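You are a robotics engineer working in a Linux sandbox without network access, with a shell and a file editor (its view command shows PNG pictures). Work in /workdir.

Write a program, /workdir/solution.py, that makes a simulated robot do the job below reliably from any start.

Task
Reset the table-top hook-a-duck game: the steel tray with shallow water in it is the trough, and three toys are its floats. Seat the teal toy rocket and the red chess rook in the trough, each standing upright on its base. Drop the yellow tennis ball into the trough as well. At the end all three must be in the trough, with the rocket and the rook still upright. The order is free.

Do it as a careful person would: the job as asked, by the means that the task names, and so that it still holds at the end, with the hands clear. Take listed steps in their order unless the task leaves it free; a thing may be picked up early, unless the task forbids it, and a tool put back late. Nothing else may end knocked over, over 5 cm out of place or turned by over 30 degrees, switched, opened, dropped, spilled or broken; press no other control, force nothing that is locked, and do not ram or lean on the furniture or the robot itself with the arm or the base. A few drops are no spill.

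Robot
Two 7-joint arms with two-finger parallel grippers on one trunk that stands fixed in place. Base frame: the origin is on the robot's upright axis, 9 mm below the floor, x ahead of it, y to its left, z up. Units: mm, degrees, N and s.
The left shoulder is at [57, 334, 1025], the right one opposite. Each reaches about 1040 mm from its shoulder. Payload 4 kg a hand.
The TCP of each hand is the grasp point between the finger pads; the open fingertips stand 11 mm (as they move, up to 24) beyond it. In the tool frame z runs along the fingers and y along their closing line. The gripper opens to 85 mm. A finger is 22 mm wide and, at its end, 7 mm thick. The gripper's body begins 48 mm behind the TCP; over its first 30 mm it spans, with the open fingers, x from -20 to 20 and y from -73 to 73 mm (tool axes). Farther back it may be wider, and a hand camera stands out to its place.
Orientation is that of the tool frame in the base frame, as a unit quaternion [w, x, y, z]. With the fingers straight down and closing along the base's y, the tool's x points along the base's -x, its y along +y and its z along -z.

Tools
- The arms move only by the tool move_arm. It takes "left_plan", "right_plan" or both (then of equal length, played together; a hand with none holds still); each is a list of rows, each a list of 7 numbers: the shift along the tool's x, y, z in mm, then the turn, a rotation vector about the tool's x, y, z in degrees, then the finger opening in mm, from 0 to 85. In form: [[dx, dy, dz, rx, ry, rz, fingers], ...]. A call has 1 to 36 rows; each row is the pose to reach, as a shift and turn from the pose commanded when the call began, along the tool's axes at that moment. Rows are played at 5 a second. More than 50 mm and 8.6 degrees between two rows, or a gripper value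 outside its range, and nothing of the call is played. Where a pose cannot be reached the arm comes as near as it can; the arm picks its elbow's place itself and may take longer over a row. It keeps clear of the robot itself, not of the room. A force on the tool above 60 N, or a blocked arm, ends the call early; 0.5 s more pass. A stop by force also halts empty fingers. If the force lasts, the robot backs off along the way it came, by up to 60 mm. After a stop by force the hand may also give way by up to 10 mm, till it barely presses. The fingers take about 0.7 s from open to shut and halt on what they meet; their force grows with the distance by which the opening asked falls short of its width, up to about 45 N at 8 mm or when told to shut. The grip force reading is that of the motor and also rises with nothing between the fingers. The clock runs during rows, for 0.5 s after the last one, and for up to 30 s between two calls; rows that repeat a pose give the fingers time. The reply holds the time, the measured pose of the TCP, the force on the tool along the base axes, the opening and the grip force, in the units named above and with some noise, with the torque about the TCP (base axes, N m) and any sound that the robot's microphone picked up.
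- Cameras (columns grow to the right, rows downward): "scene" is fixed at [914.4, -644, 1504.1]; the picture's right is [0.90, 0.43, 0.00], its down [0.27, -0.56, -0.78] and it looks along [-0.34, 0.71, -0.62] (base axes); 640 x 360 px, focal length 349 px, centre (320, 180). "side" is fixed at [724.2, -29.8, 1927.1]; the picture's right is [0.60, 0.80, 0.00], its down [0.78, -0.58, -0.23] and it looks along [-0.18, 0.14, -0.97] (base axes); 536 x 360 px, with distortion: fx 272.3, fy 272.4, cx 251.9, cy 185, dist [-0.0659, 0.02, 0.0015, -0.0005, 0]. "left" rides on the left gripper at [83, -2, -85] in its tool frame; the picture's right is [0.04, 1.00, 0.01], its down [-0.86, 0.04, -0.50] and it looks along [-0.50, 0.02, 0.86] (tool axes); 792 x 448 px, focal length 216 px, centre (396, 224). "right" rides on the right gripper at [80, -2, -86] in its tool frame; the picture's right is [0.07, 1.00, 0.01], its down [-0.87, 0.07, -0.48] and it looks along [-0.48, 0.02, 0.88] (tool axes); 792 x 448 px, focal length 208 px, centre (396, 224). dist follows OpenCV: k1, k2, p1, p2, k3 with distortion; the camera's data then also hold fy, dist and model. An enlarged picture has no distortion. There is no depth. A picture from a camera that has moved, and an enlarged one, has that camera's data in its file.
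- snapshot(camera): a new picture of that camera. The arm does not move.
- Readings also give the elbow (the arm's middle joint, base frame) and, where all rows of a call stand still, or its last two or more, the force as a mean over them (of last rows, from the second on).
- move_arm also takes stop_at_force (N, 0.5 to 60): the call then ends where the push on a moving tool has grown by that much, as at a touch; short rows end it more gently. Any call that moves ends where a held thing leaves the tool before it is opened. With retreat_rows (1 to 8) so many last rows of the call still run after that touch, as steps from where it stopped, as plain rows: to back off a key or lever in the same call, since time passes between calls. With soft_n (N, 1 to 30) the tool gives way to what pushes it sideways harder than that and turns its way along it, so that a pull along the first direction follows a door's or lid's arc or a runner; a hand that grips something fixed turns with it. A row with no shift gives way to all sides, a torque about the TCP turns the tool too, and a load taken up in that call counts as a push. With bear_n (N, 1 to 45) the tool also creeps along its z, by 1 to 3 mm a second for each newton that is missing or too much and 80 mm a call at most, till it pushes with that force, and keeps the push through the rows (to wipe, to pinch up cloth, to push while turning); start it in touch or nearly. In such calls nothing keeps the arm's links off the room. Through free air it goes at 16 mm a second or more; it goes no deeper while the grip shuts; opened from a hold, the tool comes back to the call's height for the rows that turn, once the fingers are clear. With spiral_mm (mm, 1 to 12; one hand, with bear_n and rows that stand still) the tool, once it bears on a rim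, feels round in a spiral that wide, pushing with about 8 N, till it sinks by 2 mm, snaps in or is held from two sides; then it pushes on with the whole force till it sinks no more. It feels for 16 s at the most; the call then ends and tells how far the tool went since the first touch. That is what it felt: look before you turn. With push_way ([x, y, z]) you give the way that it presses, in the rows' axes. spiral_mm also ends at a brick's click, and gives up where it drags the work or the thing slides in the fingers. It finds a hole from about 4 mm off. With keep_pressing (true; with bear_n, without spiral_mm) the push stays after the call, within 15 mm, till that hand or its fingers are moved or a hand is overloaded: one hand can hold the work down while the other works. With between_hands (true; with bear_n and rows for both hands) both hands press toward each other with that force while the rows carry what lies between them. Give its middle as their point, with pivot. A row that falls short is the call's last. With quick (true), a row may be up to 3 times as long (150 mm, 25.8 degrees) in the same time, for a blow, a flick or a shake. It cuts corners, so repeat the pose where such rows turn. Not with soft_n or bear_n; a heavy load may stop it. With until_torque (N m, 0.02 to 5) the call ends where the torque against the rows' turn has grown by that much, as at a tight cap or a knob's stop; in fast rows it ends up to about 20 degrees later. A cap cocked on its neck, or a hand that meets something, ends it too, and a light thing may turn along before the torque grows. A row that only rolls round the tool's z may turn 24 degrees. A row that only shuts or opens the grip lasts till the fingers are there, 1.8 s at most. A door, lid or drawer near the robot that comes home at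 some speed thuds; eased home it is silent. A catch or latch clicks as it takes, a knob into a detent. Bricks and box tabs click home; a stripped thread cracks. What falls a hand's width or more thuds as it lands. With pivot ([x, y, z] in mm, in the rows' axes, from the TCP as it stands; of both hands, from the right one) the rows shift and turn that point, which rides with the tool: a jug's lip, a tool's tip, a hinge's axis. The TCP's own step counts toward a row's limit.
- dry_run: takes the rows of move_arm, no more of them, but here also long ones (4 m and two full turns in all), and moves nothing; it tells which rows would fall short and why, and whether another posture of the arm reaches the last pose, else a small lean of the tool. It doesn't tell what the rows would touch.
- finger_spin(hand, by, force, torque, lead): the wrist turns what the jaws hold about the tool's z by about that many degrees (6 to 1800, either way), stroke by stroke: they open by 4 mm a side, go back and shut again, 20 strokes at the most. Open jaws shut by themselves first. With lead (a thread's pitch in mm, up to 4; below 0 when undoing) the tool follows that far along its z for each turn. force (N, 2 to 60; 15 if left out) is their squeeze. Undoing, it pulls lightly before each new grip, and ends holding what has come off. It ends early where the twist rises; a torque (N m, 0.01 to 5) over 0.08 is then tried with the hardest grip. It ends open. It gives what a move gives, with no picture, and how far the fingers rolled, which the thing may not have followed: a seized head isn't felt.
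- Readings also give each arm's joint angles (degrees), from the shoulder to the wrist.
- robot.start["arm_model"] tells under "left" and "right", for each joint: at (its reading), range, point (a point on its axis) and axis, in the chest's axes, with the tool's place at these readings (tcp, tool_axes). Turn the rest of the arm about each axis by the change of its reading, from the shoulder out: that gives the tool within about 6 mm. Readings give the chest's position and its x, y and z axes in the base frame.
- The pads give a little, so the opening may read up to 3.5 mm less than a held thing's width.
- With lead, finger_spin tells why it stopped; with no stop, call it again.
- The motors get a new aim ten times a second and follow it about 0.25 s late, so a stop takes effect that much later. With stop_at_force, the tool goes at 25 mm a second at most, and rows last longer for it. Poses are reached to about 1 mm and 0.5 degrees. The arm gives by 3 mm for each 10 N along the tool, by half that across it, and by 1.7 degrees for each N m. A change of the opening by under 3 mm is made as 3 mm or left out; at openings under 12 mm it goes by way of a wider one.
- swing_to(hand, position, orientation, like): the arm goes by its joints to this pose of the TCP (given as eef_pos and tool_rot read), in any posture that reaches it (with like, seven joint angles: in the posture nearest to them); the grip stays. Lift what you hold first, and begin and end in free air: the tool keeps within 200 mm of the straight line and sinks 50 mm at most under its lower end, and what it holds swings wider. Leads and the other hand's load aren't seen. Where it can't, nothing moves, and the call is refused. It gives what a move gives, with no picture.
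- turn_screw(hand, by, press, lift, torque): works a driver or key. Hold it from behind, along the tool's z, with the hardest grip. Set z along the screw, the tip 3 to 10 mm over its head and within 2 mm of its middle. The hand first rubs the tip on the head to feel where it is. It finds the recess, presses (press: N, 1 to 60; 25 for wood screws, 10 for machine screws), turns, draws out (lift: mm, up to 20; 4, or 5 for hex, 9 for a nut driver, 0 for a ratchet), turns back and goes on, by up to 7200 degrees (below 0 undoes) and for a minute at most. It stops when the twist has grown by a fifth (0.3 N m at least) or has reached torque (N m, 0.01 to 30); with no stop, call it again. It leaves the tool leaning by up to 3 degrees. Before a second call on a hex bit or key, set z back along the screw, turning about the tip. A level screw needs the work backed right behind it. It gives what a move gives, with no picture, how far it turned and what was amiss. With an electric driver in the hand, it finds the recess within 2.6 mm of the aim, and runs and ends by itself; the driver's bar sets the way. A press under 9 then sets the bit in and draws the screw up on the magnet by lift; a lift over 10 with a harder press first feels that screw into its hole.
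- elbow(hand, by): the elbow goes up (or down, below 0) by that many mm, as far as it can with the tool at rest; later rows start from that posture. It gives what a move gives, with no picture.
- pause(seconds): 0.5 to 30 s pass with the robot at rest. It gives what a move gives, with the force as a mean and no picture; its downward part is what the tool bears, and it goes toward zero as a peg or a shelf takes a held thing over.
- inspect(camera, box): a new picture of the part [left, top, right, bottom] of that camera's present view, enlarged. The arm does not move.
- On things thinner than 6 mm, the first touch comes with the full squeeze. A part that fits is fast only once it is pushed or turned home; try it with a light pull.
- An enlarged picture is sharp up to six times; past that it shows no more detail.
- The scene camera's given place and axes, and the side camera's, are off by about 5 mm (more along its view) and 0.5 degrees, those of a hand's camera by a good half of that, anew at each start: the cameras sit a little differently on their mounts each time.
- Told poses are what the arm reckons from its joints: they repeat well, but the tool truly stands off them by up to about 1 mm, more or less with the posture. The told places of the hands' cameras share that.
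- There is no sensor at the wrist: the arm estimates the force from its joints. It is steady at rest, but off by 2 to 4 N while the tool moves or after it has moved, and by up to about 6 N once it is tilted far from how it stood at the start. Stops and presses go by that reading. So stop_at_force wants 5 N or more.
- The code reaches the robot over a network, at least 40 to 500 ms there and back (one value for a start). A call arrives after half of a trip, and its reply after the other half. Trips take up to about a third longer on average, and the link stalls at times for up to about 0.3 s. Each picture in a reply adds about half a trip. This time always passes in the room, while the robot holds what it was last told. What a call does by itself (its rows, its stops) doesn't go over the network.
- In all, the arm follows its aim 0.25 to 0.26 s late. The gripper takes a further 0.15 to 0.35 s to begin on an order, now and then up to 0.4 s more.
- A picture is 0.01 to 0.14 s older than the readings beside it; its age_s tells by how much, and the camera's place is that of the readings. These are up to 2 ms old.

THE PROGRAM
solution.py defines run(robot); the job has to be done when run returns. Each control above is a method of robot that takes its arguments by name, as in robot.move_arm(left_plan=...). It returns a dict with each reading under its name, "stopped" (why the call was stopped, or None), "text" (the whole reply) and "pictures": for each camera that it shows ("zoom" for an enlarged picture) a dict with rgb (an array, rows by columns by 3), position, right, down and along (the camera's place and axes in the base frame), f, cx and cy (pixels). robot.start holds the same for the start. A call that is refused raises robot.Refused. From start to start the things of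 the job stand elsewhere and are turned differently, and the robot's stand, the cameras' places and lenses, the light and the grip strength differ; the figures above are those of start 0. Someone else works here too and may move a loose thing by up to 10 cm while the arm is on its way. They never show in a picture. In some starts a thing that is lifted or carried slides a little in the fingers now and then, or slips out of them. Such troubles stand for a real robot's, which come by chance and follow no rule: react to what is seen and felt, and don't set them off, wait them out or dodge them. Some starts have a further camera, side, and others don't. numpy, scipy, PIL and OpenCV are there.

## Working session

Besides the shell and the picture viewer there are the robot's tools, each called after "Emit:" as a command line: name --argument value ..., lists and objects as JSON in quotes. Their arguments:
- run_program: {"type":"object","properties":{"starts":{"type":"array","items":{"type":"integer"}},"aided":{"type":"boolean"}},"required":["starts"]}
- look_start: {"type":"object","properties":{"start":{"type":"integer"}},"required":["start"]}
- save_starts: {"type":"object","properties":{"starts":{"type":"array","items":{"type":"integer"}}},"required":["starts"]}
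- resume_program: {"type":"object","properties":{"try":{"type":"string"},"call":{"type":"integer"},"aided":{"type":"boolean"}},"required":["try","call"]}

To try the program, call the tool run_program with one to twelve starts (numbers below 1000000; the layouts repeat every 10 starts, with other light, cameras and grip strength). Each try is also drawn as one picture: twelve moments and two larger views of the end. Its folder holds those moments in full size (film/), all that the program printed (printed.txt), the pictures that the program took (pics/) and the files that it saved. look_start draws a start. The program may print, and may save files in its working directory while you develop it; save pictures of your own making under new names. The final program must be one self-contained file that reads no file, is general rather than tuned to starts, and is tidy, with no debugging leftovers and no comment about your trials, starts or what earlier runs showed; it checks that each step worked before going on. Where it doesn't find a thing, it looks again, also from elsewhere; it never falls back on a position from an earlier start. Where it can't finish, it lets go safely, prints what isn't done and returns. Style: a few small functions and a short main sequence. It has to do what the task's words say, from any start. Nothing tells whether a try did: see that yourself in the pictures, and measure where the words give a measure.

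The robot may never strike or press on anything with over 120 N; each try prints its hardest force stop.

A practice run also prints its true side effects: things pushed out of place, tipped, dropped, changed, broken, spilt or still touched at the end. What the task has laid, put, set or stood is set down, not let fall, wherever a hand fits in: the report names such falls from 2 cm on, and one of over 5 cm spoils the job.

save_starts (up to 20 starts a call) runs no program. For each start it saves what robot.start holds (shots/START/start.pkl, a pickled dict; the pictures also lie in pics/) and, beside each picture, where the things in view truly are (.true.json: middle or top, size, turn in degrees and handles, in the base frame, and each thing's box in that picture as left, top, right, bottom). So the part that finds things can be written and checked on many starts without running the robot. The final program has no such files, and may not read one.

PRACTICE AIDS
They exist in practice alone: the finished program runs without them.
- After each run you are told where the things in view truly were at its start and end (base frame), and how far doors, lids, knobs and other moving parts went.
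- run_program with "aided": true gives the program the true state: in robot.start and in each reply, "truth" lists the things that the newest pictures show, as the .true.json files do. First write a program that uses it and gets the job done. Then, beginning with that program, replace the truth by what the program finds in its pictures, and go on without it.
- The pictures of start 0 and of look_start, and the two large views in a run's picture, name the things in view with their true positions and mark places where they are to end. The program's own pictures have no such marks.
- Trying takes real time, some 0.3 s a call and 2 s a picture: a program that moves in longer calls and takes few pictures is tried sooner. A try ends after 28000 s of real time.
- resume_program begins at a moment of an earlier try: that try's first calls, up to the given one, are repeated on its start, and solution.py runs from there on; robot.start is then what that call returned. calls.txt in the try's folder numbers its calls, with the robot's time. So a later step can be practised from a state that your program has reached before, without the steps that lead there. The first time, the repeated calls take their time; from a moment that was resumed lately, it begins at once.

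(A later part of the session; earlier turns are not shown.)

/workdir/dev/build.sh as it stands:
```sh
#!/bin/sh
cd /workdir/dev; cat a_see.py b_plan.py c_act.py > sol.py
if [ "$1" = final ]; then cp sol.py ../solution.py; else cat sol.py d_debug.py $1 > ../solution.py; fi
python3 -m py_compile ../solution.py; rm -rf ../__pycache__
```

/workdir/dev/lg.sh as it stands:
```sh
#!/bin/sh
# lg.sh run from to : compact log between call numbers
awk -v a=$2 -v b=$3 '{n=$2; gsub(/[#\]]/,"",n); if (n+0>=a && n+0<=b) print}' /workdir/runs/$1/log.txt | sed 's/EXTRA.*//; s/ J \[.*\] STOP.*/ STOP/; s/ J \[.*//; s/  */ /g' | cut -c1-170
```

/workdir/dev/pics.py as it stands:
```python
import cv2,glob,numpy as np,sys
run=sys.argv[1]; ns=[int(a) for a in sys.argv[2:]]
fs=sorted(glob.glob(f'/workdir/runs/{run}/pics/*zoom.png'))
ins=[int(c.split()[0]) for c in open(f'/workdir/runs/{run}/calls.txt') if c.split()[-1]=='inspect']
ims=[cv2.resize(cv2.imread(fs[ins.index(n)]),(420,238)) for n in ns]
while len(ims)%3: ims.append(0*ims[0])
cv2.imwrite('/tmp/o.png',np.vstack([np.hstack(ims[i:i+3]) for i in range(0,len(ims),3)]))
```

Emit:
run_program --starts '[110,111,112,113,114,115,116,117,118,119]'

```text
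start 110: the program ran to its end; ended at 318 s after 168 calls; force stops 0; side effects: none; picture: runs/017_start110/film.png
truly, at the start (base frame, mm): toy rocket middle [857.0, 151.0, 789.0], turned 121.0 degrees; wash tank top [707.0, 9.0, 745.0], turned -97.0 degrees; chess rook middle [656.0, -111.0, 770.0], turned -53.0 degrees; tennis ball middle [897.0, -168.0, 779.0], turned 71.0 degrees; steel wash tank middle [707.0, 9.0, 777.0], turned -7.0 degrees; biscuit box middle [671.0, -316.0, 818.0], turned 71.0 degrees; spray primer can middle [773.0, 276.0, 827.0], turned -142.0 degrees
truly, at the end (base frame, mm): toy rocket middle [741.0, 28.0, 793.0], turned 129.0 degrees; wash tank top [707.0, 9.0, 745.0], turned -97.0 degrees; chess rook middle [737.0, -23.0, 774.0], turned -122.0 degrees; tennis ball middle [673.0, 16.0, 779.0], turned 72.0 degrees; steel wash tank middle [707.0, 9.0, 777.0], turned -7.0 degrees
truly, parts that move: filament printer power switch turns from -7 (shut) to 7 (open) degrees: -7 at the start, -7 to -7 on the way, -7 at the end; filament printer print key slides from 0 (shut) to 2 (open) mm: -0 at the start, -0 to -0 on the way, -0 at the end; photo printer power key slides from 0 (shut) to 2 (open) mm: -0 at the start, -0 to -0 on the way, -0 at the end; photo printer print key slides from 0 (shut) to 2 (open) mm: -0 at the start, -0 to -0 on the way, -0 at the end; photo printer output flap turns from 0 (shut) to 90 (open) degrees: 0 at the start, 0 to 0 on the way, 0 at the end
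Done: all three toys are in the trough.

start 111: the program ran to its end; ended at 246 s after 164 calls; force stops 0; side effects: none; picture: runs/017_start111/film.png
truly, at the start (base frame, mm): toy rocket middle [639.0, 258.0, 709.0], turned -87.0 degrees; wash tank top [683.0, 53.0, 669.0], turned 17.0 degrees; chess rook middle [571.0, -70.0, 692.0], turned -100.0 degrees; tennis ball middle [873.0, -159.0, 702.0], turned -144.0 degrees; steel wash tank middle [683.0, 53.0, 698.0], turned 107.0 degrees; packing list middle [658.0, -272.0, 667.0], its own corners [[526.0, -163.0, 667.0], [510.0, -360.0, 667.0], [790.0, -382.0, 667.0], [806.0, -184.0, 667.0]], 100% lying open; washing-up liquid middle [810.0, 280.0, 768.0], turned 169.0 degrees; sweet bag middle [605.0, 495.0, 634.0], turned -76.0 degrees
truly, at the end (base frame, mm): toy rocket middle [652.0, 81.0, 712.0], turned -117.0 degrees; wash tank top [683.0, 53.0, 669.0], turned 17.0 degrees; chess rook middle [701.0, 85.0, 695.0], turned -70.0 degrees; tennis ball middle [692.0, 28.0, 702.0], turned -91.0 degrees; steel wash tank middle [683.0, 53.0, 698.0], turned 107.0 degrees
truly, parts that move: photo printer power key slides from 0 (shut) to 2 (open) mm: -0 at the start, -0 to -0 on the way, -0 at the end; photo printer print key slides from 0 (shut) to 2 (open) mm: -0 at the start, -0 to -0 on the way, -0 at the end; filament printer power switch turns from -7 (shut) to 7 (open) degrees: -7 at the start, -7 to -7 on the way, -7 at the end; filament printer print key slides from 0 (shut) to 2 (open) mm: -0 at the start, -0 to -0 on the way, -0 at the end; photo printer output flap turns from 0 (shut) to 90 (open) degrees: 0 at the start, 0 to 0 on the way, 0 at the end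; filament printer gantry slides from -113 (shut) to 18 (open) mm: -0.5 at the start, -0.5 to -0.5 on the way, -0.5 at the end
Done: all three toys are in the trough.

start 112: the program ran to its end; ended at 258 s after 161 calls; force stops 0; side effects: none; picture: runs/017_start112/film.png
truly, at the start (base frame, mm): toy rocket middle [546.0, 415.0, 777.0], turned -163.0 degrees; wash tank top [733.0, 229.0, 733.0], turned 102.0 degrees; chess rook middle [567.0, 118.0, 758.0], turned 175.0 degrees; tennis ball middle [913.0, 31.0, 766.0], turned 138.0 degrees; steel wash tank middle [733.0, 229.0, 765.0], turned -168.0 degrees; craft vinyl roll middle [752.0, 440.0, 886.0], turned 16.0 degrees; sweet bag middle [530.0, 582.0, 695.0], turned -56.0 degrees; sugar box middle [743.0, -74.0, 806.0], turned 26.0 degrees
truly, at the end (base frame, mm): toy rocket middle [770.0, 214.0, 782.0], turned -105.0 degrees; wash tank top [734.0, 229.0, 733.0], turned 102.0 degrees; chess rook middle [762.0, 261.0, 763.0], turned -160.0 degrees; tennis ball middle [709.0, 222.0, 766.0], turned 114.0 degrees; steel wash tank middle [734.0, 229.0, 765.0], turned -168.0 degrees
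truly, parts that move: photo printer power key slides from 0 (shut) to 2 (open) mm: -0 at the start, -0 to -0 on the way, -0 at the end; photo printer print key slides from 0 (shut) to 2 (open) mm: -0 at the start, -0 to -0 on the way, -0 at the end; filament printer power switch turns from -7 (shut) to 7 (open) degrees: -7 at the start, -7 to -7 on the way, -7 at the end; filament printer head slides from 0 (shut) to 144 (open) mm: 0 at the start, 0 to 0 on the way, 0 at the end; filament printer print key slides from 0 (shut) to 2 (open) mm: -0 at the start, -0 to -0 on the way, -0 at the end
Done: all three toys are in the trough.

start 113: the program ran to its end; ended at 262 s after 165 calls; force stops 0; side effects: none; picture: runs/017_start113/film.png
truly, at the start (base frame, mm): toy rocket middle [532.0, 96.0, 783.0], turned 120.0 degrees; wash tank top [615.0, 282.0, 739.0], turned 116.0 degrees; chess rook middle [676.0, -36.0, 764.0], turned -45.0 degrees; tennis ball middle [859.0, -90.0, 770.0], turned -9.0 degrees; steel wash tank middle [615.0, 282.0, 771.0], turned -154.0 degrees; craft vinyl roll middle [585.0, -198.0, 890.0], turned 92.0 degrees; craft vinyl roll middle [701.0, -210.0, 890.0], turned 170.0 degrees; packing list middle [642.0, -239.0, 736.0], its own corners [[504.0, -141.0, 736.0], [503.0, -336.0, 736.0], [779.0, -337.0, 736.0], [780.0, -142.0, 736.0]], 100% lying open
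truly, at the end (base frame, mm): toy rocket middle [593.0, 246.0, 787.0], turned 137.0 degrees; wash tank top [615.0, 282.0, 739.0], turned 116.0 degrees; chess rook middle [577.0, 291.0, 768.0], turned -178.0 degrees; tennis ball middle [642.0, 291.0, 771.0], turned -21.0 degrees; steel wash tank middle [615.0, 282.0, 771.0], turned -154.0 degrees
truly, parts that move: filament printer power switch turns from -7 (shut) to 7 (open) degrees: -7 at the start, -7 to -7 on the way, -7 at the end; filament printer print key slides from 0 (shut) to 2 (open) mm: -0 at the start, -0 to -0 on the way, -0 at the end; photo printer power key slides from 0 (shut) to 2 (open) mm: -0 at the start, -0 to -0 on the way, -0 at the end; photo printer print key slides from 0 (shut) to 2 (open) mm: -0 at the start, -0 to -0 on the way, -0 at the end; photo printer output flap turns from 0 (shut) to 90 (open) degrees: 0 at the start, 0 to 0 on the way, 0 at the end
Done: all three toys are in the trough.

start 114: the program ran to its end; ended at 241 s after 162 calls; force stops 0; side effects: none; picture: runs/017_start114/film.png
truly, at the start (base frame, mm): toy rocket middle [769.0, 274.0, 791.0], turned -82.0 degrees; wash tank top [626.0, 178.0, 746.0], turned -10.0 degrees; chess rook middle [702.0, -64.0, 771.0], turned -179.0 degrees; tennis ball middle [917.0, -153.0, 782.0], turned -89.0 degrees; steel wash tank middle [626.0, 178.0, 778.0], turned 80.0 degrees; biscuit box middle [730.0, -289.0, 819.0], turned -108.0 degrees
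truly, at the end (base frame, mm): toy rocket middle [596.0, 146.0, 795.0], turned -81.0 degrees; wash tank top [626.0, 178.0, 746.0], turned -10.0 degrees; chess rook middle [649.0, 135.0, 776.0], turned -158.0 degrees; tennis ball middle [634.0, 202.0, 782.0], turned -37.0 degrees; steel wash tank middle [626.0, 178.0, 778.0], turned 80.0 degrees
truly, parts that move: filament printer power switch turns from -7 (shut) to 7 (open) degrees: -7 at the start, -7 to -7 on the way, -7 at the end; filament printer print key slides from 0 (shut) to 2 (open) mm: -0 at the start, -0 to -0 on the way, -0 at the end; photo printer power key slides from 0 (shut) to 2 (open) mm: -0 at the start, -0 to -0 on the way, -0 at the end; photo printer print key slides from 0 (shut) to 2 (open) mm: -0 at the start, -0 to -0 on the way, -0 at the end; photo printer output flap turns from 0 (shut) to 90 (open) degrees: 0 at the start, 0 to 0 on the way, 0 at the end
Done: all three toys are in the trough.

start 115: the program ran to its end; ended at 281 s after 163 calls; force stops 0; side effects: none; picture: runs/017_start115/film.png
truly, at the start (base frame, mm): toy rocket middle [631.0, 375.0, 787.0], turned 34.0 degrees; wash tank top [679.0, 133.0, 742.0], turned -151.0 degrees; chess rook middle [546.0, -80.0, 767.0], turned -135.0 degrees; tennis ball middle [901.0, -72.0, 777.0], turned 86.0 degrees; steel wash tank middle [679.0, 133.0, 774.0], turned -61.0 degrees; spray primer can middle [617.0, -181.0, 826.0], turned -153.0 degrees; lid middle [757.0, -180.0, 871.0], turned 155.0 degrees; packing list middle [677.0, -235.0, 739.0], its own corners [[521.0, -132.0, 739.0], [528.0, -347.0, 739.0], [833.0, -337.0, 739.0], [826.0, -122.0, 739.0]], 100% lying open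; jar of beetroot middle [757.0, -180.0, 807.0], turned 155.0 degrees; sweet bag middle [523.0, 560.0, 703.0], turned -84.0 degrees
truly, at the end (base frame, mm): toy rocket middle [642.0, 152.0, 791.0], turned 33.0 degrees; wash tank top [679.0, 133.0, 742.0], turned -151.0 degrees; chess rook middle [687.0, 179.0, 772.0], turned 24.0 degrees; tennis ball middle [696.0, 109.0, 777.0], turned 71.0 degrees; steel wash tank middle [679.0, 133.0, 774.0], turned -61.0 degrees
truly, parts that move: photo printer power key slides from 0 (shut) to 2 (open) mm: -0 at the start, -0 to -0 on the way, -0 at the end; photo printer print key slides from 0 (shut) to 2 (open) mm: -0 at the start, -0 to -0 on the way, -0 at the end; filament printer power switch turns from -7 (shut) to 7 (open) degrees: -7 at the start, -7 to -7 on the way, -7 at the end; photo printer output flap turns from 0 (shut) to 90 (open) degrees: 0 at the start, 0 to 0 on the way, 0 at the end; filament printer print key slides from 0 (shut) to 2 (open) mm: -0 at the start, -0 to -0 on the way, -0 at the end
Done: all three toys are in the trough.

start 116: the program ran to its end; ended at 366 s after 242 calls; force stops 0; side effects: none; picture: runs/017_start116/film.png
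truly, at the start (base frame, mm): toy rocket middle [754.0, 390.0, 766.0], turned 21.0 degrees; wash tank top [756.0, 225.0, 722.0], turned 16.0 degrees; chess rook middle [742.0, -107.0, 747.0], turned 155.0 degrees; tennis ball middle [886.0, -107.0, 758.0], turned 97.0 degrees; steel wash tank middle [756.0, 225.0, 754.0], turned 106.0 degrees; craft vinyl roll middle [625.0, -59.0, 872.0], turned 166.0 degrees; sweet bag middle [481.0, 557.0, 684.0], turned -91.0 degrees; lid middle [725.0, 26.0, 861.0], turned 28.0 degrees; smoothie bottle middle [725.0, 26.0, 792.0], turned 28.0 degrees; garden leaflet middle [763.0, 550.0, 670.0], its own corners [[665.0, 465.0, 670.0], [817.0, 432.0, 671.0], [861.0, 635.0, 670.0], [709.0, 668.0, 670.0]], 100% lying open; packing list middle [675.0, -270.0, 720.0], its own corners [[516.0, -168.0, 720.0], [526.0, -386.0, 720.0], [834.0, -371.0, 720.0], [824.0, -153.0, 719.0]], 100% lying open
truly, at the end (base frame, mm): toy rocket middle [727.0, 254.0, 770.0], turned 21.0 degrees; wash tank top [759.0, 225.0, 722.0], turned 15.0 degrees; chess rook middle [775.0, 270.0, 751.0], turned -166.0 degrees; tennis ball middle [767.0, 202.0, 758.0], turned 38.0 degrees; steel wash tank middle [759.0, 225.0, 754.0], turned 105.0 degrees
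truly, parts that move: filament printer print key slides from 0 (shut) to 2 (open) mm: -0 at the start, -0 to -0 on the way, -0 at the end; filament printer power switch turns from -7 (shut) to 7 (open) degrees: -7 at the start, -7 to -7 on the way, -7 at the end; photo printer power key slides from 0 (shut) to 2 (open) mm: -0 at the start, -0 to -0 on the way, -0 at the end; photo printer print key slides from 0 (shut) to 2 (open) mm: -0 at the start, -0 to -0 on the way, -0 at the end; photo printer output flap turns from 0 (shut) to 90 (open) degrees: 0 at the start, 0 to 0 on the way, 0 at the end
Done: all three toys are in the trough.

start 117: the program ran to its end; ended at 254 s after 154 calls; force stops 0; side effects: none; picture: runs/017_start117/film.png
truly, at the start (base frame, mm): toy rocket middle [857.0, 342.0, 852.0], turned 125.0 degrees; wash tank top [798.0, 172.0, 804.0], turned 114.0 degrees; chess rook middle [806.0, -36.0, 831.0], turned -132.0 degrees; tennis ball middle [904.0, -166.0, 840.0], turned 105.0 degrees; steel wash tank middle [798.0, 172.0, 839.0], turned -156.0 degrees; resin bottle middle [614.0, -39.0, 847.0], turned 178.0 degrees
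truly, at the end (base frame, mm): toy rocket middle [819.0, 208.0, 857.0], turned -170.0 degrees; wash tank top [798.0, 172.0, 804.0], turned 114.0 degrees; chess rook middle [846.0, 158.0, 836.0], turned -147.0 degrees; tennis ball middle [765.0, 157.0, 841.0], turned 143.0 degrees; steel wash tank middle [798.0, 172.0, 839.0], turned -156.0 degrees; headset cord middle [664.0, -594.0, 857.0]
truly, parts that move: filament printer power switch turns from -7 (shut) to 7 (open) degrees: -7 at the start, -7 to -7 on the way, -7 at the end; filament printer print key slides from 0 (shut) to 2 (open) mm: -0 at the start, -0 to -0 on the way, -0 at the end; photo printer power key slides from 0 (shut) to 2 (open) mm: -0 at the start, -0 to -0 on the way, -0 at the end; photo printer print key slides from 0 (shut) to 2 (open) mm: -0 at the start, -0 to -0 on the way, -0 at the end; photo printer output flap turns from 0 (shut) to 90 (open) degrees: 0 at the start, 0 to 0 on the way, 0 at the end
Done: all three toys are in the trough.

start 118: the program ran to its end; ended at 274 s after 188 calls; force stops 0; side effects: none; picture: runs/017_start118/film.png
truly, at the start (base frame, mm): toy rocket middle [599.0, 319.0, 783.0], turned -88.0 degrees; wash tank top [642.0, 74.0, 739.0], turned 74.0 degrees; chess rook middle [645.0, -44.0, 764.0], turned 30.0 degrees; tennis ball middle [867.0, -100.0, 772.0], turned -70.0 degrees; steel wash tank middle [642.0, 74.0, 771.0], turned 164.0 degrees; craft vinyl roll middle [728.0, -269.0, 891.0], turned -129.0 degrees; packing list middle [666.0, -236.0, 737.0], its own corners [[523.0, -142.0, 737.0], [530.0, -340.0, 737.0], [809.0, -330.0, 740.0], [803.0, -133.0, 736.0]], 100% lying open; sweet bag middle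 [531.0, 537.0, 701.0], turned -80.0 degrees; headset cord middle [717.0, -502.0, 787.0]
truly, at the end (base frame, mm): toy rocket middle [602.0, 63.0, 787.0], turned -40.0 degrees; wash tank top [642.0, 74.0, 739.0], turned 74.0 degrees; chess rook middle [625.0, 106.0, 768.0], turned 91.0 degrees; tennis ball middle [669.0, 70.0, 772.0], turned -47.0 degrees; steel wash tank middle [642.0, 74.0, 771.0], turned 164.0 degrees
truly, parts that move: filament printer power switch turns from -7 (shut) to 7 (open) degrees: -7 at the start, -7 to -7 on the way, -7 at the end; filament printer print key slides from 0 (shut) to 2 (open) mm: -0 at the start, -0 to -0 on the way, -0 at the end; photo printer power key slides from 0 (shut) to 2 (open) mm: -0 at the start, -0 to -0 on the way, -0 at the end; photo printer print key slides from 0 (shut) to 2 (open) mm: -0 at the start, -0 to -0 on the way, -0 at the end; photo printer output flap turns from 0 (shut) to 90 (open) degrees: 0 at the start, 0 to 0 on the way, 0 at the end
Picking the rook up: the rook isn't between the fingers
Done: all three toys are in the trough.

start 119: the program ran to its end; ended at 277 s after 187 calls; force stops 0; side effects: none; picture: runs/017_start119/film.png
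truly, at the start (base frame, mm): toy rocket middle [616.0, 215.0, 699.0], turned -5.0 degrees; wash tank top [635.0, 70.0, 660.0], turned -86.0 degrees; chess rook middle [665.0, -34.0, 682.0], turned 82.0 degrees; tennis ball middle [912.0, -64.0, 692.0], turned -56.0 degrees; steel wash tank middle [635.0, 70.0, 689.0], turned 4.0 degrees; packing list middle [707.0, -206.0, 658.0], its own corners [[569.0, -110.0, 658.0], [570.0, -304.0, 658.0], [845.0, -303.0, 658.0], [844.0, -109.0, 657.0]], 100% lying open; sweet bag middle [579.0, 557.0, 626.0], turned -75.0 degrees
truly, at the end (base frame, mm): toy rocket middle [672.0, 52.0, 703.0], turned -11.0 degrees; wash tank top [635.0, 70.0, 660.0], turned -86.0 degrees; chess rook middle [661.0, 97.0, 686.0], turned 146.0 degrees; tennis ball middle [607.0, 67.0, 692.0], turned -44.0 degrees; steel wash tank middle [635.0, 70.0, 689.0], turned 4.0 degrees
truly, parts that move: filament printer power switch turns from -7 (shut) to 7 (open) degrees: -7 at the start, -7 to -7 on the way, -7 at the end; filament printer print key slides from 0 (shut) to 2 (open) mm: -0 at the start, -0 to -0 on the way, -0 at the end; photo printer power key slides from 0 (shut) to 2 (open) mm: -0 at the start, -0 to -0 on the way, -0 at the end; photo printer print key slides from 0 (shut) to 2 (open) mm: -0 at the start, -0 to -0 on the way, -0 at the end; filament printer gantry slides from -112 (shut) to 18 (open) mm: -0.4 at the start, -0.4 to -0.4 on the way, -0.4 at the end
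Picking the rook up: the rook isn't between the fingers
Done: all three toys are in the trough.
```

```bash
cd /workdir/dev; for s in 118 119; do ./lg.sh 017_start$s 47 85 | grep -v route | grep -v ' mv ' | cut -c1-120; done; echo; ./lg.sh 017_start116 47 250 | grep -v route | grep -v ' mv ' | cut -c1-120; python3 pics.py 017_start118 52 57 58 2>&1 | tail -1; grep -n inspect ../runs/017_start118/calls.txt | sed -n 20,32p | tr '\n' ' '
```

```text
[105 #49] recheck 2.5 rook[644.5 -43.1 765.4] lean 0 head 0 d30 h56 m0.94 
[118 #58] recheck 0.4 trough[641.4 74.8 805.3] yaw 164.0 [145.7 117.6] m0.35 
[118 #66] find rook[577. -53.9 765.2] lean 1 head -10 d30 h56 m0.93
[118 #66] recheck 68.4 rook[577. -53.9 765.2] lean 0 head 0 d30 h56 m0.93 
[118 #66] plan rook left cost 0.36 pitch -15 yaw -180.0 goal [613.4 110.5 767.4] lean 0
[132 #71] recheck 0.6 rook[576.4 -54. 765. ] lean 0 head 0 d30 h56 m0.93 
[147 #78] put 0.10 [625. 105.2 793.1] [ 15. 1.2 -84.2]
[150 #83] recheck 0.4 trough[641.4 74.6 805.3] yaw 164.1 [145.7 117.6] m0.40 
[104 #49] recheck 1.0 rook[664.5 -34.5 683.4] lean 0 head 0 d30 h50 m0.95 
[118 #59] recheck 0.3 trough[635.5 68.6 718.9] yaw 3.7 [142.3 115.6] m0.40 
[118 #67] find rook[763.8 -42. 683.2] lean 0 head -37 d29 h49 m0.93
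[118 #67] recheck 99.6 rook[763.8 -42. 683.2] lean 0 head 0 d29 h49 m0.93 
[118 #67] plan rook right cost 0.69 pitch 15 yaw -37.5 goal [673.5 97.1 685.5] lean 0
[127 #72] recheck 1.1 rook[763.9 -42.9 683. ] lean 0 head 0 d30 h50 m0.96 
[142 #79] put 0.08 [660.8 94.2 709.6] [14.3 -4.4 73.3]
[145 #84] recheck 0.4 trough[635.4 68.8 718.9] yaw 3.8 [142.3 115.6] m0.37 

[106 #50] recheck 1.5 rook[ 741. -105.9 747.2] lean 0 head 0 d34 h55 m0.96 
[120 #57] put 0.19 [574.8 60.8 770.4] [ -5.4 -34.6 -9.1]
[128 #62] recheck 1.1 trough[755.5 225.4 786.8] yaw 105.3 [161.2 128.6] m0.41 
[128 #66] in_hand same rook[580.8 59.5 840.8] lean 0 head 66 d34 h55 m0.96 
[128 #66] put 0.19 [574.8 60.8 770.4] [ -5.4 -34.6 -9.1]
[144 #76] recheck 0.3 trough[755.5 225.3 786.8] yaw 105.5 [161.2 128.6] m0.41 
[144 #80] recheck 2.4 rook[578.5 61.3 748.1] lean 0 head -0 d34 h57 m0.94 
[144 #80] plan rook left cost 0.12 pitch -15 yaw 142.5 goal [772.9 272.8 750.5] lean 0
[152 #82] swing right [440.8, -539.1, 1210.1] w 85.2 F [-0.4, 0.4, 0.1]
[164 #87] recheck 1.3 rook[578.1 61.2 747.5] lean 0 head -0 d34 h55 m0.95 
[178 #94] put 0.08 [772.6 267.6 774.4] [ 10.8 -10.4 -133.3]
[186 #99] recheck 0.5 trough[755.4 225.6 786.8] yaw 105.3 [161.2 128.6] m0.31 
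[186 #102] in_hand same rook[774.8 269.1 844.8] lean 0 head 157 d34 h55 m0.95 
[186 #102] put 0.08 [772.6 267.9 774.4] [ 10.8 -10.4 -133.3]
[203 #112] recheck 0.7 trough[756. 225.8 786.8] yaw 105.3 [161.2 128.6] m0.35 
[203 #116] recheck 3.8 rook[774.3 270.2 755. ] lean 0 head 0 d34 h55 m0.91 
[203 #116] plan rocket left cost 0.01 pitch 5 yaw -127.5 goal [724.3 253.9 767.5] lean 0
[209 #121] recheck 1.2 rocket[751.6 391.1 764.3] lean 0 head 0 d56 h94 m0.92 
[224 #128] put 0.03 [723.2 254.2 785. ] [ -1.3 -4.8 -16.7]
[226 #133] recheck 0.4 trough[755.8 226.1 786.8] yaw 105.3 [161.2 128.6] m0.33 
[226 #137] in_hand same rocket[723.7 253.9 862.6] lean 0 head -138 d56 h94 m0.92 
[226 #137] put 0.03 [723.1 254.5 785. ] [ -1.3 -4.8 -16.7]
[244 #147] recheck 0.3 trough[756.1 226.1 786.8] yaw 105.3 [161.2 128.6] m0.37 
[244 #151] recheck 0.4 rook[774.6 270.5 755. ] lean 0 head 0 d34 h55 m0.95 
[244 #155] recheck 2.5 rocket[725.8 253.6 771.4] lean 0 head 0 d56 h94 m0.86 
[244 #155] plan ball right cost 1.90 pitch 35 yaw 30.0 goal [580. 60. 756.1] lean 0
[263 #161] recheck 0.9 ball[ 884.2 -105.6 758.3] lean 0 head 0 d71 h71 m0.97 
[278 #168] put 0.16 [579.9 61.1 761.9] [-5. -0.7 97.5]
[284 #172] recheck 0.7 trough[756.1 225.5 786.8] yaw 105.4 [161.2 128.6] m0.42 
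[284 #176] in_hand same ball[580.7 59.3 849.9] lean 40 head 97 d71 h71 m0.97 
[284 #176] put 0.16 [579.9 61.1 761.9] [-5. -0.7 97.5]
[300 #186] recheck 0.2 trough[756. 225.5 786.8] yaw 105.3 [161.2 128.6] m0.43 
[300 #189] recheck 3.0 rook[774. 270.8 752.1] lean 0 head 0 d34 h55 m0.93 
[300 #192] recheck 2.7 rocket[724.4 255.1 769.6] lean 0 head 0 d56 h94 m0.85 
[300 #196] recheck 1.6 ball[579.8 62.2 754.1] lean 0 head 0 d68 h68 m0.97 
[300 #196] plan ball left cost 0.15 pitch -10 yaw 37.5 goal [764.1 195.9 762.6] lean 0
[316 #202] recheck 0.6 ball[579.9 62. 754.7] lean 0 head 0 d68 h68 m0.97 
[330 #209] put 0.06 [766. 201.4 763.4] [ -5. -8.7 -30. ]
[337 #214] recheck 0.6 trough[756.2 226. 786.8] yaw 105.3 [161.2 128.6] m0.27 
[337 #218] in_hand same ball[767.1 199.4 851.4] lean 20 head 150 d68 h68 m0.97 
[337 #218] put 0.07 [766.1 202. 763.4] [ -5. -8.7 -30. ]
[355 #228] recheck 1.3 trough[757.1 226.6 786.8] yaw 105.5 [161.2 128.6] m0.33 
[355 #232] recheck 1.2 rook[774.3 270.9 753.2] lean 0 head 0 d34 h55 m0.91 
[355 #236] recheck 5.6 rocket[723. 259.8 772.1] lean 0 head 0 d56 h94 m0.87 
[355 #240] recheck 2.7 ball[766.7 202.8 759.6] lean 0 head -0 d68 h68 m0.98 
[362 #242] swing left [440.5, 540.0, 1210.4] w 85.2 F [2.3, -0.8, 2.6]
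[366 #242] real 718.6513595581055
ValueError: 52 is not in list
40:40 62.9 s inspect 42:42 66.8 s inspect 44:44 69.7 s inspect 46:46 105.2 s inspect 47:47 105.4 s inspect 48:48 105.7 s inspect 49:49 106.0 s inspect 53:53 114.1 s inspect 56:56 118.3 s inspect 57:57 118.6 s inspect 58:58 118.8 s inspect 59:59 119.2 s inspect 60:60 119.4 s inspect 
```

```bash
cd /workdir/dev; cat x_slip.py; ./build.sh x_slip.py
```

```text
# ---- practice only: tip the toy over once
_S = {}
_bring = bring
def bring(body, world, plan, held, *a):
    r = np.random.default_rng(int(abs(body.first['left'][:3, 3].sum() * 10)))
    pick, where, az = ['rook', 'rocket'][r.integers(2)], ['table', 'table', 'trough'][r.integers(3)], r.uniform(0, 360)
    if not _S and pick == held.kind.name:
        _S[1] = 1; hand = plan.hand
        goals = table_goals(world, held, np.eye(3)) if where == 'table' else [(0, held.resting(np.r_[world.trough.rim[:2], world.table + 3], np.eye(3)))]
        for az in az + np.arange(0, 360, 20):
            ax = turn('zyz', [-az, 48, az]); opts = []
            for spin in range(0, 360, 30):
                for _, g in goals[:4]:
                    t = held.resting(np.r_[g.middle[:2], g.bottom + 4], ax @ turn('z', spin)); R = t.axes @ held.axes.T
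                    opts.append(pose_at(t.middle - R @ held.middle, R))
            c = world.cost(hand, np.array(opts), releasing_hand(held), held.kind, LIFTS)
            if c.min() < .8: break
        pose = opts[c.argmin()]
        print('SIMULATED TIP', pick, where, round(az)); _log('SLIP')
        travel(body, world, hand, raised(pose, HOVER), held=held); body.follow(hand, [pose], 10)
        o = body.openings[hand]; body.fingers(hand, body.width(hand) + 14); rise(body, hand, world.table + 150); body.fingers(hand, o)
    return _bring(body, world, plan, held, *a)
```

Emit:
run_program --starts '[120,121,122,123,124,125,127,128]' --aided true

```text
start 120: the program ran to its end; ended at 517 s after 317 calls; force stops 0; side effects: none; picture: runs/018_start120/film.png
truly, at the start (base frame, mm): toy rocket middle [857.0, 151.0, 789.0], turned 121.0 degrees; wash tank top [707.0, 9.0, 745.0], turned -97.0 degrees; chess rook middle [656.0, -111.0, 770.0], turned -53.0 degrees; tennis ball middle [897.0, -168.0, 779.0], turned 71.0 degrees; steel wash tank middle [707.0, 9.0, 777.0], turned -7.0 degrees; biscuit box middle [671.0, -316.0, 818.0], turned 71.0 degrees; packing list middle [682.0, -297.0, 742.0], its own corners [[546.0, -185.0, 742.0], [532.0, -389.0, 743.0], [819.0, -409.0, 743.0], [833.0, -205.0, 742.0]], 100% lying open
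truly, at the end (base frame, mm): toy rocket middle [735.0, -18.0, 793.0], turned 55.0 degrees; wash tank top [704.0, 9.0, 745.0], turned -97.0 degrees; chess rook middle [749.0, 32.0, 774.0], turned 6.0 degrees; tennis ball middle [673.0, 7.0, 779.0], turned -134.0 degrees; steel wash tank middle [704.0, 9.0, 777.0], turned -7.0 degrees
truly, parts that move: filament printer power switch turns from -7 (shut) to 7 (open) degrees: -7 at the start, -7 to -7 on the way, -7 at the end; filament printer print key slides from 0 (shut) to 2 (open) mm: -0 at the start, -0 to -0 on the way, -0 at the end; photo printer power key slides from 0 (shut) to 2 (open) mm: -0 at the start, -0 to -0 on the way, -0 at the end; photo printer print key slides from 0 (shut) to 2 (open) mm: -0 at the start, -0 to -0 on the way, -0 at the end; photo printer output flap turns from 0 (shut) to 90 (open) degrees: 0 at the start, 0 to 0 on the way, 0 at the end; filament printer head slides from 0 (shut) to 146 (open) mm: 0 at the start, 0 to 0 on the way, 0 at the end
SIMULATED TIP rook trough 129
Putting the rook down: the rook slipped out
Done: all three toys are in the trough.

start 121: the program ran to its end; ended at 651 s after 408 calls; force stops 0; side effects: none; picture: runs/018_start121/film.png
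truly, at the start (base frame, mm): toy rocket middle [639.0, 258.0, 709.0], turned -87.0 degrees; wash tank top [683.0, 53.0, 669.0], turned 17.0 degrees; chess rook middle [571.0, -70.0, 692.0], turned -100.0 degrees; tennis ball middle [873.0, -159.0, 702.0], turned -144.0 degrees; steel wash tank middle [683.0, 53.0, 698.0], turned 107.0 degrees; washing-up liquid middle [810.0, 280.0, 768.0], turned 169.0 degrees; packing list middle [658.0, -272.0, 667.0], its own corners [[526.0, -162.0, 667.0], [510.0, -360.0, 667.0], [790.0, -382.0, 667.0], [806.0, -184.0, 667.0]], 100% lying open
truly, at the end (base frame, mm): toy rocket middle [654.0, 78.0, 712.0], turned -73.0 degrees; wash tank top [683.0, 53.0, 669.0], turned 17.0 degrees; chess rook middle [702.0, 83.0, 695.0], turned 20.0 degrees; tennis ball middle [698.0, 28.0, 702.0], turned -68.0 degrees; steel wash tank middle [683.0, 53.0, 698.0], turned 107.0 degrees
truly, parts that move: filament printer print key slides from 0 (shut) to 2 (open) mm: -0 at the start, -0 to -0 on the way, -0 at the end; filament printer power switch turns from -7 (shut) to 7 (open) degrees: -7 at the start, -7 to -7 on the way, -7 at the end; photo printer power key slides from 0 (shut) to 2 (open) mm: -0 at the start, -0 to -0 on the way, -0 at the end; photo printer print key slides from 0 (shut) to 2 (open) mm: -0 at the start, -0 to -0 on the way, -0 at the end; photo printer output flap turns from 0 (shut) to 90 (open) degrees: 0 at the start, 0 to 0 on the way, 0 at the end; filament printer gantry slides from -113 (shut) to 18 (open) mm: -0.5 at the start, -0.5 to -0.5 on the way, -0.5 at the end
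SIMULATED TIP rook table 62
Putting the rook down: the rook slipped out
Picking the rook up: the rook isn't between the fingers
Picking the rook up: the rook isn't between the fingers
Picking the rook up: the rook isn't between the fingers
Done: all three toys are in the trough.

start 122: the program ran to its end; ended at 806 s after 475 calls; force stops 0; side effects: none; picture: runs/018_start122/film.png
truly, at the start (base frame, mm): toy rocket middle [547.0, 415.0, 777.0], turned -163.0 degrees; wash tank top [733.0, 229.0, 733.0], turned 102.0 degrees; chess rook middle [567.0, 118.0, 758.0], turned 175.0 degrees; tennis ball middle [913.0, 31.0, 766.0], turned 138.0 degrees; steel wash tank middle [733.0, 229.0, 765.0], turned -168.0 degrees; craft vinyl roll middle [752.0, 439.0, 886.0], turned 16.0 degrees; sweet bag middle [530.0, 582.0, 695.0], turned -56.0 degrees; garden leaflet middle [765.0, 619.0, 680.0], its own corners [[677.0, 538.0, 680.0], [819.0, 512.0, 681.0], [853.0, 700.0, 680.0], [712.0, 726.0, 680.0]], 100% lying open
truly, at the end (base frame, mm): toy rocket middle [764.0, 260.0, 781.0], turned -40.0 degrees; wash tank top [733.0, 229.0, 733.0], turned 102.0 degrees; chess rook middle [773.0, 208.0, 762.0], turned -92.0 degrees; tennis ball middle [707.0, 225.0, 766.0], turned 118.0 degrees; steel wash tank middle [733.0, 229.0, 765.0], turned -168.0 degrees
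truly, parts that move: photo printer power key slides from 0 (shut) to 2 (open) mm: -0 at the start, -0 to -0 on the way, -0 at the end; photo printer print key slides from 0 (shut) to 2 (open) mm: -0 at the start, -0 to -0 on the way, -0 at the end; filament printer power switch turns from -7 (shut) to 7 (open) degrees: -7 at the start, -7 to -7 on the way, -7 at the end; filament printer print key slides from 0 (shut) to 2 (open) mm: -0 at the start, -0 to -0 on the way, -0 at the end; filament printer head slides from 0 (shut) to 144 (open) mm: 0 at the start, 0 to 0 on the way, 0 at the end; filament printer gantry slides from -126 (shut) to 20 (open) mm: -0.4 at the start, -0.4 to -0.4 on the way, -0.4 at the end
SIMULATED TIP rook trough 262
Putting the rook down: the rook slipped out
Putting the rocket down: the rocket didn't come to rest where it should
Picking the ball up: the hand didn't get down round the ball
Picking the ball up: the hand didn't get down round the ball
Picking the ball up: the hand didn't get down round the ball
Done: all three toys are in the trough.

start 123: the program ran to its end; ended at 422 s after 217 calls; force stops 0; side effects: none; picture: runs/018_start123/film.png
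truly, at the start (base frame, mm): toy rocket middle [532.0, 96.0, 783.0], turned 120.0 degrees; wash tank top [615.0, 281.0, 739.0], turned 116.0 degrees; chess rook middle [676.0, -36.0, 764.0], turned -45.0 degrees; tennis ball middle [859.0, -90.0, 770.0], turned -9.0 degrees; steel wash tank middle [615.0, 281.0, 771.0], turned -154.0 degrees; craft vinyl roll middle [585.0, -198.0, 890.0], turned 92.0 degrees; craft vinyl roll middle [701.0, -210.0, 890.0], turned 170.0 degrees; sweet bag middle [531.0, 521.0, 700.0], turned -85.0 degrees; packing list middle [642.0, -239.0, 736.0], its own corners [[504.0, -141.0, 736.0], [503.0, -336.0, 736.0], [779.0, -337.0, 736.0], [780.0, -142.0, 736.0]], 100% lying open
truly, at the end (base frame, mm): toy rocket middle [595.0, 250.0, 787.0], turned 148.0 degrees; wash tank top [615.0, 281.0, 739.0], turned 116.0 degrees; chess rook middle [572.0, 292.0, 768.0], turned -15.0 degrees; tennis ball middle [641.0, 297.0, 771.0], turned -12.0 degrees; steel wash tank middle [615.0, 281.0, 771.0], turned -154.0 degrees
truly, parts that move: filament printer power switch turns from -7 (shut) to 7 (open) degrees: -7 at the start, -7 to -7 on the way, -7 at the end; filament printer print key slides from 0 (shut) to 2 (open) mm: -0 at the start, -0 to -0 on the way, -0 at the end; photo printer power key slides from 0 (shut) to 2 (open) mm: -0 at the start, -0 to -0 on the way, -0 at the end; photo printer print key slides from 0 (shut) to 2 (open) mm: -0 at the start, -0 to -0 on the way, -0 at the end; photo printer output flap turns from 0 (shut) to 90 (open) degrees: 0 at the start, 0 to 0 on the way, 0 at the end
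SIMULATED TIP rook table 394
Putting the rook down: the rook slipped out
Done: all three toys are in the trough.

start 124: the program ran to its end; ended at 530 s after 306 calls; force stops 0; side effects: none; picture: runs/018_start124/film.png
truly, at the start (base frame, mm): toy rocket middle [770.0, 274.0, 791.0], turned -82.0 degrees; wash tank top [626.0, 178.0, 746.0], turned -10.0 degrees; chess rook middle [702.0, -64.0, 771.0], turned -179.0 degrees; tennis ball middle [917.0, -153.0, 782.0], turned -89.0 degrees; steel wash tank middle [626.0, 178.0, 778.0], turned 80.0 degrees; biscuit box middle [730.0, -289.0, 819.0], turned -108.0 degrees
truly, at the end (base frame, mm): toy rocket middle [597.0, 147.0, 795.0], turned -81.0 degrees; wash tank top [626.0, 178.0, 746.0], turned -10.0 degrees; chess rook middle [649.0, 135.0, 776.0], turned -159.0 degrees; tennis ball middle [634.0, 207.0, 782.0], turned -37.0 degrees; steel wash tank middle [626.0, 178.0, 778.0], turned 80.0 degrees
truly, parts that move: filament printer power switch turns from -7 (shut) to 7 (open) degrees: -7 at the start, -7 to -7 on the way, -7 at the end; filament printer print key slides from 0 (shut) to 2 (open) mm: -0 at the start, -0 to -0 on the way, -0 at the end; photo printer power key slides from 0 (shut) to 2 (open) mm: -0 at the start, -0 to -0 on the way, -0 at the end; photo printer print key slides from 0 (shut) to 2 (open) mm: -0 at the start, -0 to -0 on the way, -0 at the end; photo printer output flap turns from 0 (shut) to 90 (open) degrees: 0 at the start, 0 to 0 on the way, 0 at the end
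SIMULATED TIP rook table 177
Putting the rook down: the rook slipped out
Done: all three toys are in the trough.

start 125: the program ran to its end; ended at 393 s after 230 calls; force stops 0; side effects: none; picture: runs/018_start125/film.png
truly, at the start (base frame, mm): toy rocket middle [631.0, 375.0, 787.0], turned 34.0 degrees; wash tank top [679.0, 133.0, 742.0], turned -151.0 degrees; chess rook middle [546.0, -80.0, 767.0], turned -135.0 degrees; tennis ball middle [901.0, -72.0, 777.0], turned 86.0 degrees; steel wash tank middle [679.0, 133.0, 774.0], turned -61.0 degrees; spray primer can middle [617.0, -181.0, 826.0], turned -153.0 degrees; lid middle [757.0, -180.0, 871.0], turned 155.0 degrees; sweet bag middle [523.0, 560.0, 703.0], turned -84.0 degrees; jar of beetroot middle [757.0, -180.0, 807.0], turned 155.0 degrees; packing list middle [677.0, -235.0, 739.0], its own corners [[521.0, -132.0, 739.0], [528.0, -347.0, 739.0], [833.0, -337.0, 739.0], [826.0, -122.0, 739.0]], 100% lying open
truly, at the end (base frame, mm): toy rocket middle [643.0, 153.0, 791.0], turned 33.0 degrees; wash tank top [679.0, 133.0, 742.0], turned -151.0 degrees; chess rook middle [687.0, 188.0, 771.0], turned 42.0 degrees; tennis ball middle [700.0, 116.0, 777.0], turned 86.0 degrees; steel wash tank middle [679.0, 133.0, 774.0], turned -61.0 degrees
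truly, parts that move: photo printer power key slides from 0 (shut) to 2 (open) mm: -0 at the start, -0 to -0 on the way, -0 at the end; photo printer print key slides from 0 (shut) to 2 (open) mm: -0 at the start, -0 to -0 on the way, -0 at the end; filament printer power switch turns from -7 (shut) to 7 (open) degrees: -7 at the start, -7 to -7 on the way, -7 at the end; photo printer output flap turns from 0 (shut) to 90 (open) degrees: 0 at the start, 0 to 0 on the way, 0 at the end; filament printer print key slides from 0 (shut) to 2 (open) mm: -0 at the start, -0 to -0 on the way, -0 at the end
SIMULATED TIP rook table 123
Putting the rook down: the rook slipped out
Done: all three toys are in the trough.

start 127: the program ran to its end; ended at 771 s after 358 calls; force stops 0; side effects: order rook tipped; picture: runs/018_start127/film.png
truly, at the start (base frame, mm): toy rocket middle [857.0, 342.0, 852.0], turned 125.0 degrees; wash tank top [798.0, 172.0, 804.0], turned 114.0 degrees; chess rook middle [806.0, -36.0, 831.0], turned -132.0 degrees; tennis ball middle [904.0, -166.0, 840.0], turned 105.0 degrees; steel wash tank middle [798.0, 172.0, 839.0], turned -156.0 degrees; resin bottle middle [614.0, -39.0, 847.0], turned 178.0 degrees
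truly, at the end (base frame, mm): toy rocket middle [848.0, 167.0, 857.0], turned 129.0 degrees; wash tank top [798.0, 172.0, 804.0], turned 114.0 degrees; chess rook middle [775.0, 167.0, 820.0], turned 114.0 degrees; tennis ball middle [904.0, -166.0, 840.0], turned 105.0 degrees; steel wash tank middle [798.0, 172.0, 839.0], turned -156.0 degrees; headset cord middle [664.0, -594.0, 857.0]
truly, parts that move: filament printer power switch turns from -7 (shut) to 7 (open) degrees: -7 at the start, -7 to -7 on the way, -7 at the end; filament printer print key slides from 0 (shut) to 2 (open) mm: -0 at the start, -0 to -0 on the way, -0 at the end; photo printer power key slides from 0 (shut) to 2 (open) mm: -0 at the start, -0 to -0 on the way, -0 at the end; photo printer print key slides from 0 (shut) to 2 (open) mm: -0 at the start, -0 to -0 on the way, -0 at the end; photo printer output flap turns from 0 (shut) to 90 (open) degrees: 0 at the start, 0 to 0 on the way, 0 at the end
SIMULATED TIP rook trough 204
Putting the rook down: the rook slipped out
Moving the rook: the left hand didn't arrive (out of reach)
Moving the rook: the left hand didn't arrive (out of reach)
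Moving the rook: the left hand didn't arrive (out of reach)
Moving the rook: the left hand didn't arrive (out of reach)
Moving the rook: the left hand didn't arrive (out of reach)
Moving the rook: the left hand didn't arrive (out of reach)
Moving the rook: the left hand didn't arrive (out of reach)
Putting off the ball: there is no safe way to move it
Putting off the ball: there is no safe way to move it
Putting off the ball: there is no safe way to move it
Not done: rook, ball

start 128: the program ran to its end; ended at 546 s after 343 calls; force stops 0; side effects: none; picture: runs/018_start128/film.png
truly, at the start (base frame, mm): toy rocket middle [599.0, 319.0, 783.0], turned -88.0 degrees; wash tank top [642.0, 74.0, 739.0], turned 74.0 degrees; chess rook middle [645.0, -44.0, 764.0], turned 30.0 degrees; tennis ball middle [867.0, -100.0, 772.0], turned -70.0 degrees; steel wash tank middle [642.0, 74.0, 771.0], turned 164.0 degrees; craft vinyl roll middle [728.0, -269.0, 891.0], turned -129.0 degrees; packing list middle [666.0, -236.0, 737.0], its own corners [[523.0, -142.0, 737.0], [530.0, -340.0, 737.0], [809.0, -330.0, 740.0], [803.0, -133.0, 736.0]], 100% lying open; sweet bag middle [531.0, 537.0, 701.0], turned -80.0 degrees
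truly, at the end (base frame, mm): toy rocket middle [680.0, 85.0, 787.0], turned -76.0 degrees; wash tank top [642.0, 74.0, 739.0], turned 74.0 degrees; chess rook middle [663.0, 40.0, 768.0], turned -95.0 degrees; tennis ball middle [616.0, 79.0, 772.0], turned -64.0 degrees; steel wash tank middle [642.0, 74.0, 771.0], turned 164.0 degrees
truly, parts that move: filament printer power switch turns from -7 (shut) to 7 (open) degrees: -7 at the start, -7 to -7 on the way, -7 at the end; filament printer print key slides from 0 (shut) to 2 (open) mm: -0 at the start, -0 to -0 on the way, -0 at the end; photo printer power key slides from 0 (shut) to 2 (open) mm: -0 at the start, -0 to -0 on the way, -0 at the end; photo printer print key slides from 0 (shut) to 2 (open) mm: -0 at the start, -0 to -0 on the way, -0 at the end; photo printer output flap turns from 0 (shut) to 90 (open) degrees: 0 at the start, 0 to 0 on the way, 0 at the end
SIMULATED TIP rook trough 422
Putting the rook down: the rook slipped out
Done: all three toys are in the trough.
```

```bash
cd /workdir/dev; grep -v 'route\|find \|world ' ../runs/018_start127/log.txt | awk '{n=$2; gsub(/[#\]]/,"",n); if (n+0>=105 && n+0<=135) print}' | sed 's/EXTRA.*//; s/ F \[[^]]*\]//; s/  */ /g' | cut -c1-170 | head -40
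```

```text
[192 #105] mv right [475.3, -210.6, 1209.8] w 85.3 J [15, -3, 18, 90, -29, 72, 57] 
[196 #107] mv right [439.0, -540.2, 1210.2] w 85.3 J [-24, 17, 44, 70, -46, 107, 102] 
[199 #108] plan rook left cost 3.24 pitch 80 yaw -52.5 goal [ 580. -180. 830.4] lean 0
[199 #109] mv left [754.8, 156.6, 938.3] w 84.8 J [175, -71, 92, 46, 86, 93, 87] 
[236 #110] mv left [440.6, 539.7, 1211.3] w 84.8 J [94, -60, 50, 70, 44, 105, 28] 
[241 #115] mv left [621.0, 519.6, 1209.2] w 84.8 J [119, -60, 63, 46, 54, 100, 37] 
[244 #117] mv left [559.4, 380.3, 1211.4] w 84.8 J [132, -34, 86, 64, 52, 101, -46] 
[247 #119] mv left [689.4, 349.5, 1208.7] w 84.8 J [149, -47, 88, 40, 61, 99, -4] 
[250 #121] mv left [659.5, 190.9, 1210.5] w 84.8 J [147, -48, 76, 62, 57, 84, -2] 
[252 #123] mv left [599.1, 51.4, 1210.8] w 84.8 J [176, -41, 93, 50, 58, 96, -24] 
[254 #125] mv left [589.9, 45.2, 1211.3] w 84.8 J [176, -41, 90, 52, 61, 96, -30] 
[256 #127] mv left [510.1, 140.6, 1209.4] w 84.8 J [167, -28, 97, 66, 52, 102, -74] 
[258 #129] mv left [499.9, 269.9, 1210.5] w 84.8 J [126, -64, 42, 83, 52, 94, 8] 
[262 #131] mv left [439.2, 539.4, 1210.1] w 84.8 J [94, -60, 49, 70, 45, 105, 28] 
[265 #133] mv right [620.4, -519.6, 1209.8] w 85.3 J [-23, 34, 38, 46, -62, 104, 84] 
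[268 #135] mv right [559.3, -380.5, 1210.5] w 85.3 J [38, 20, 66, 64, -19, 88, 1] 
```

```bash
cd /workdir/dev; grep -n 'STOP\|plan ' ../runs/018_start122/log.txt | sed 's/EXTRA.*//; s/ J \[.*\] STOP.*/ STOP/; s/  */ /g' | cut -c1-140; echo; grep 'STOP\|plan \|recheck.*rook' ../runs/018_start121/log.txt | sed 's/EXTRA.*//; s/ J \[.*\] STOP.*/ STOP/; s/  */ /g' | cut -c1-150 | head -22
```

```text
25:[75 #45] plan rook left cost 0.33 pitch 15 yaw -112.5 goal [774.5 210.3 760.3] lean 0
72:[210 #112] plan rook left cost 3.64 pitch -110 yaw 157.5 goal [610. 90. 744.8] lean 96
91:[274 #135] mv left [597.1, 82.9, 759.1] w 27.5 F [0.3, -0.5, 0.4] STOP
122:[348 #187] plan rook left cost 1.55 pitch 50 yaw -52.5 goal [774.6 210.3 759.6] lean 0
142:[421 #211] mv left [762.0, 219.1, 784.4] w 26.9 F [1.4, -1.1, 2.6] STOP
148:[430 #222] plan rocket left cost 0.01 pitch 10 yaw -105.0 goal [760.2 257.1 778.8] lean 0
167:[468 #245] mv left [753.9, 253.1, 802.5] w 28.1 F [-2.6, 0.6, 2.7] STOP
178:[482 #257] mv left [759.5, 255.9, 802.3] w 28.1 F [-1.8, 0.6, 1.1] STOP
185:[490 #272] plan ball left cost 1.80 pitch 40 yaw -22.5 goal [705.5 224. 774.3] lean 0
191:[506 #280] mv left [909.5, 30.9, 796.0] w 80.4 F [-1.9, -1.2, 1.0] STOP
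198:[514 #295] plan ball left cost 2.17 pitch 45 yaw -30.0 goal [709.4 224.8 772.6] lean 0
204:[527 #303] mv left [914.9, 34.4, 803.3] w 80.4 F [-4.0, -1.1, 2.4] STOP
211:[535 #318] plan ball left cost 1.99 pitch 50 yaw -45.0 goal [709.3 225. 772.5] lean 0
217:[548 #326] mv left [907.4, 33.5, 801.3] w 80.4 F [-3.4, -0.7, 0.0] STOP
271:[710 #426] plan ball left cost 1.57 pitch 45 yaw -15.0 goal [705.3 223.4 774. ] lean 0

[61 #44] plan rook left cost 0.23 pitch -15 yaw -180.0 goal [698.4 96.5 693.8] lean 0
[96 #49] recheck 2.5 rook[571.4 -71.5 689.6] lean 0 head 0 d31 h51 m0.95 TRUE [([571.0, -70.0, 692.0], 0)]
[180 #108] plan rook left cost 3.55 pitch 50 yaw -52.5 goal [697.2 100.5 692.4] lean 0
[219 #114] recheck 3.9 rook[ 616.1 -129.5 676.1] lean 98 head 62 d32 h48 m0.89 TRUE [([615.0, -129.0, 680.0], 94)]
[232 #127] recheck 0.6 rook[ 616. -129.4 676.5] lean 97 head 62 d32 h48 m0.89 TRUE [([615.0, -129.0, 680.0], 94)]
[289 #169] plan rook left cost 2.42 pitch 55 yaw -60.0 goal [ 640. -240. 689.3] lean 0
[327 #175] recheck 4.4 rook[ 616. -129.3 676.4] lean 98 head 62 d31 h48 m0.89 TRUE [([615.0, -129.0, 680.0], 94)]
[340 #188] recheck 0.3 rook[ 616. -129.5 676.4] lean 97 head 62 d31 h48 m0.89 TRUE [([615.0, -129.0, 680.0], 94)]
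[340 #188] plan rook left cost 4.34 pitch 60 yaw -52.5 goal [ 700. -210. 689.7] lean 0
[350 #193] recheck 0.4 rook[ 615.8 -129.6 676.6] lean 97 head 62 d32 h48 m0.89 TRUE [([615.0, -129.0, 680.0], 94)]
[363 #206] recheck 0.4 rook[ 616.1 -129.5 676.7] lean 97 head 62 d31 h48 m0.90 TRUE [([615.0, -129.0, 680.0], 94)]
[363 #206] plan rook right cost 5.08 pitch 80 yaw -37.5 goal [700. -90. 689.7] lean 0
[385 #213] recheck 2.6 rook[ 617.6 -129.9 678.1] lean 97 head 60 d31 h50 m0.90 TRUE [([615.0, -129.0, 680.0], 94)]
[413 #232] mv right [701.6, -109.6, 709.3] w 27.5 F [0.6, -1.7, -0.1] STOP
[421 #243] recheck 6.6 rook[703.1 -92.2 689. ] lean 0 head 0 d31 h53 m0.92 TRUE [([701.0, -92.0, 692.0], 0)]
[478 #284] plan rook right cost 0.27 pitch 15 yaw -105.0 goal [698.4 96.6 693.6] lean 0
[512 #289] recheck 5.6 rook[702.8 -93.4 686.6] lean 0 head 0 d31 h53 m0.92 TRUE [([701.0, -92.0, 692.0], 0)]
[538 #308] mv right [702.2, 84.3, 715.3] w 28.8 F [-0.2, -1.8, 2.0] STOP
[546 #319] recheck 4.9 rook[703.8 82.8 692.1] lean 0 head 0 d31 h53 m0.90 TRUE [([702.0, 83.0, 695.0], 0)]
[546 #319] plan rocket left cost 0.00 pitch 0 yaw -180.0 goal [654.8 77.4 708.9] lean 0
[582 #344] mv left [654.2, 77.0, 726.1] w 29.2 F [-0.9, 1.1, 0.7] STOP
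[591 #355] recheck 0.8 rook[703.7 83.3 692.8] lean 0 head 0 d31 h53 m0.95 TRUE [([702.0, 83.0, 695.0], 0)]
```

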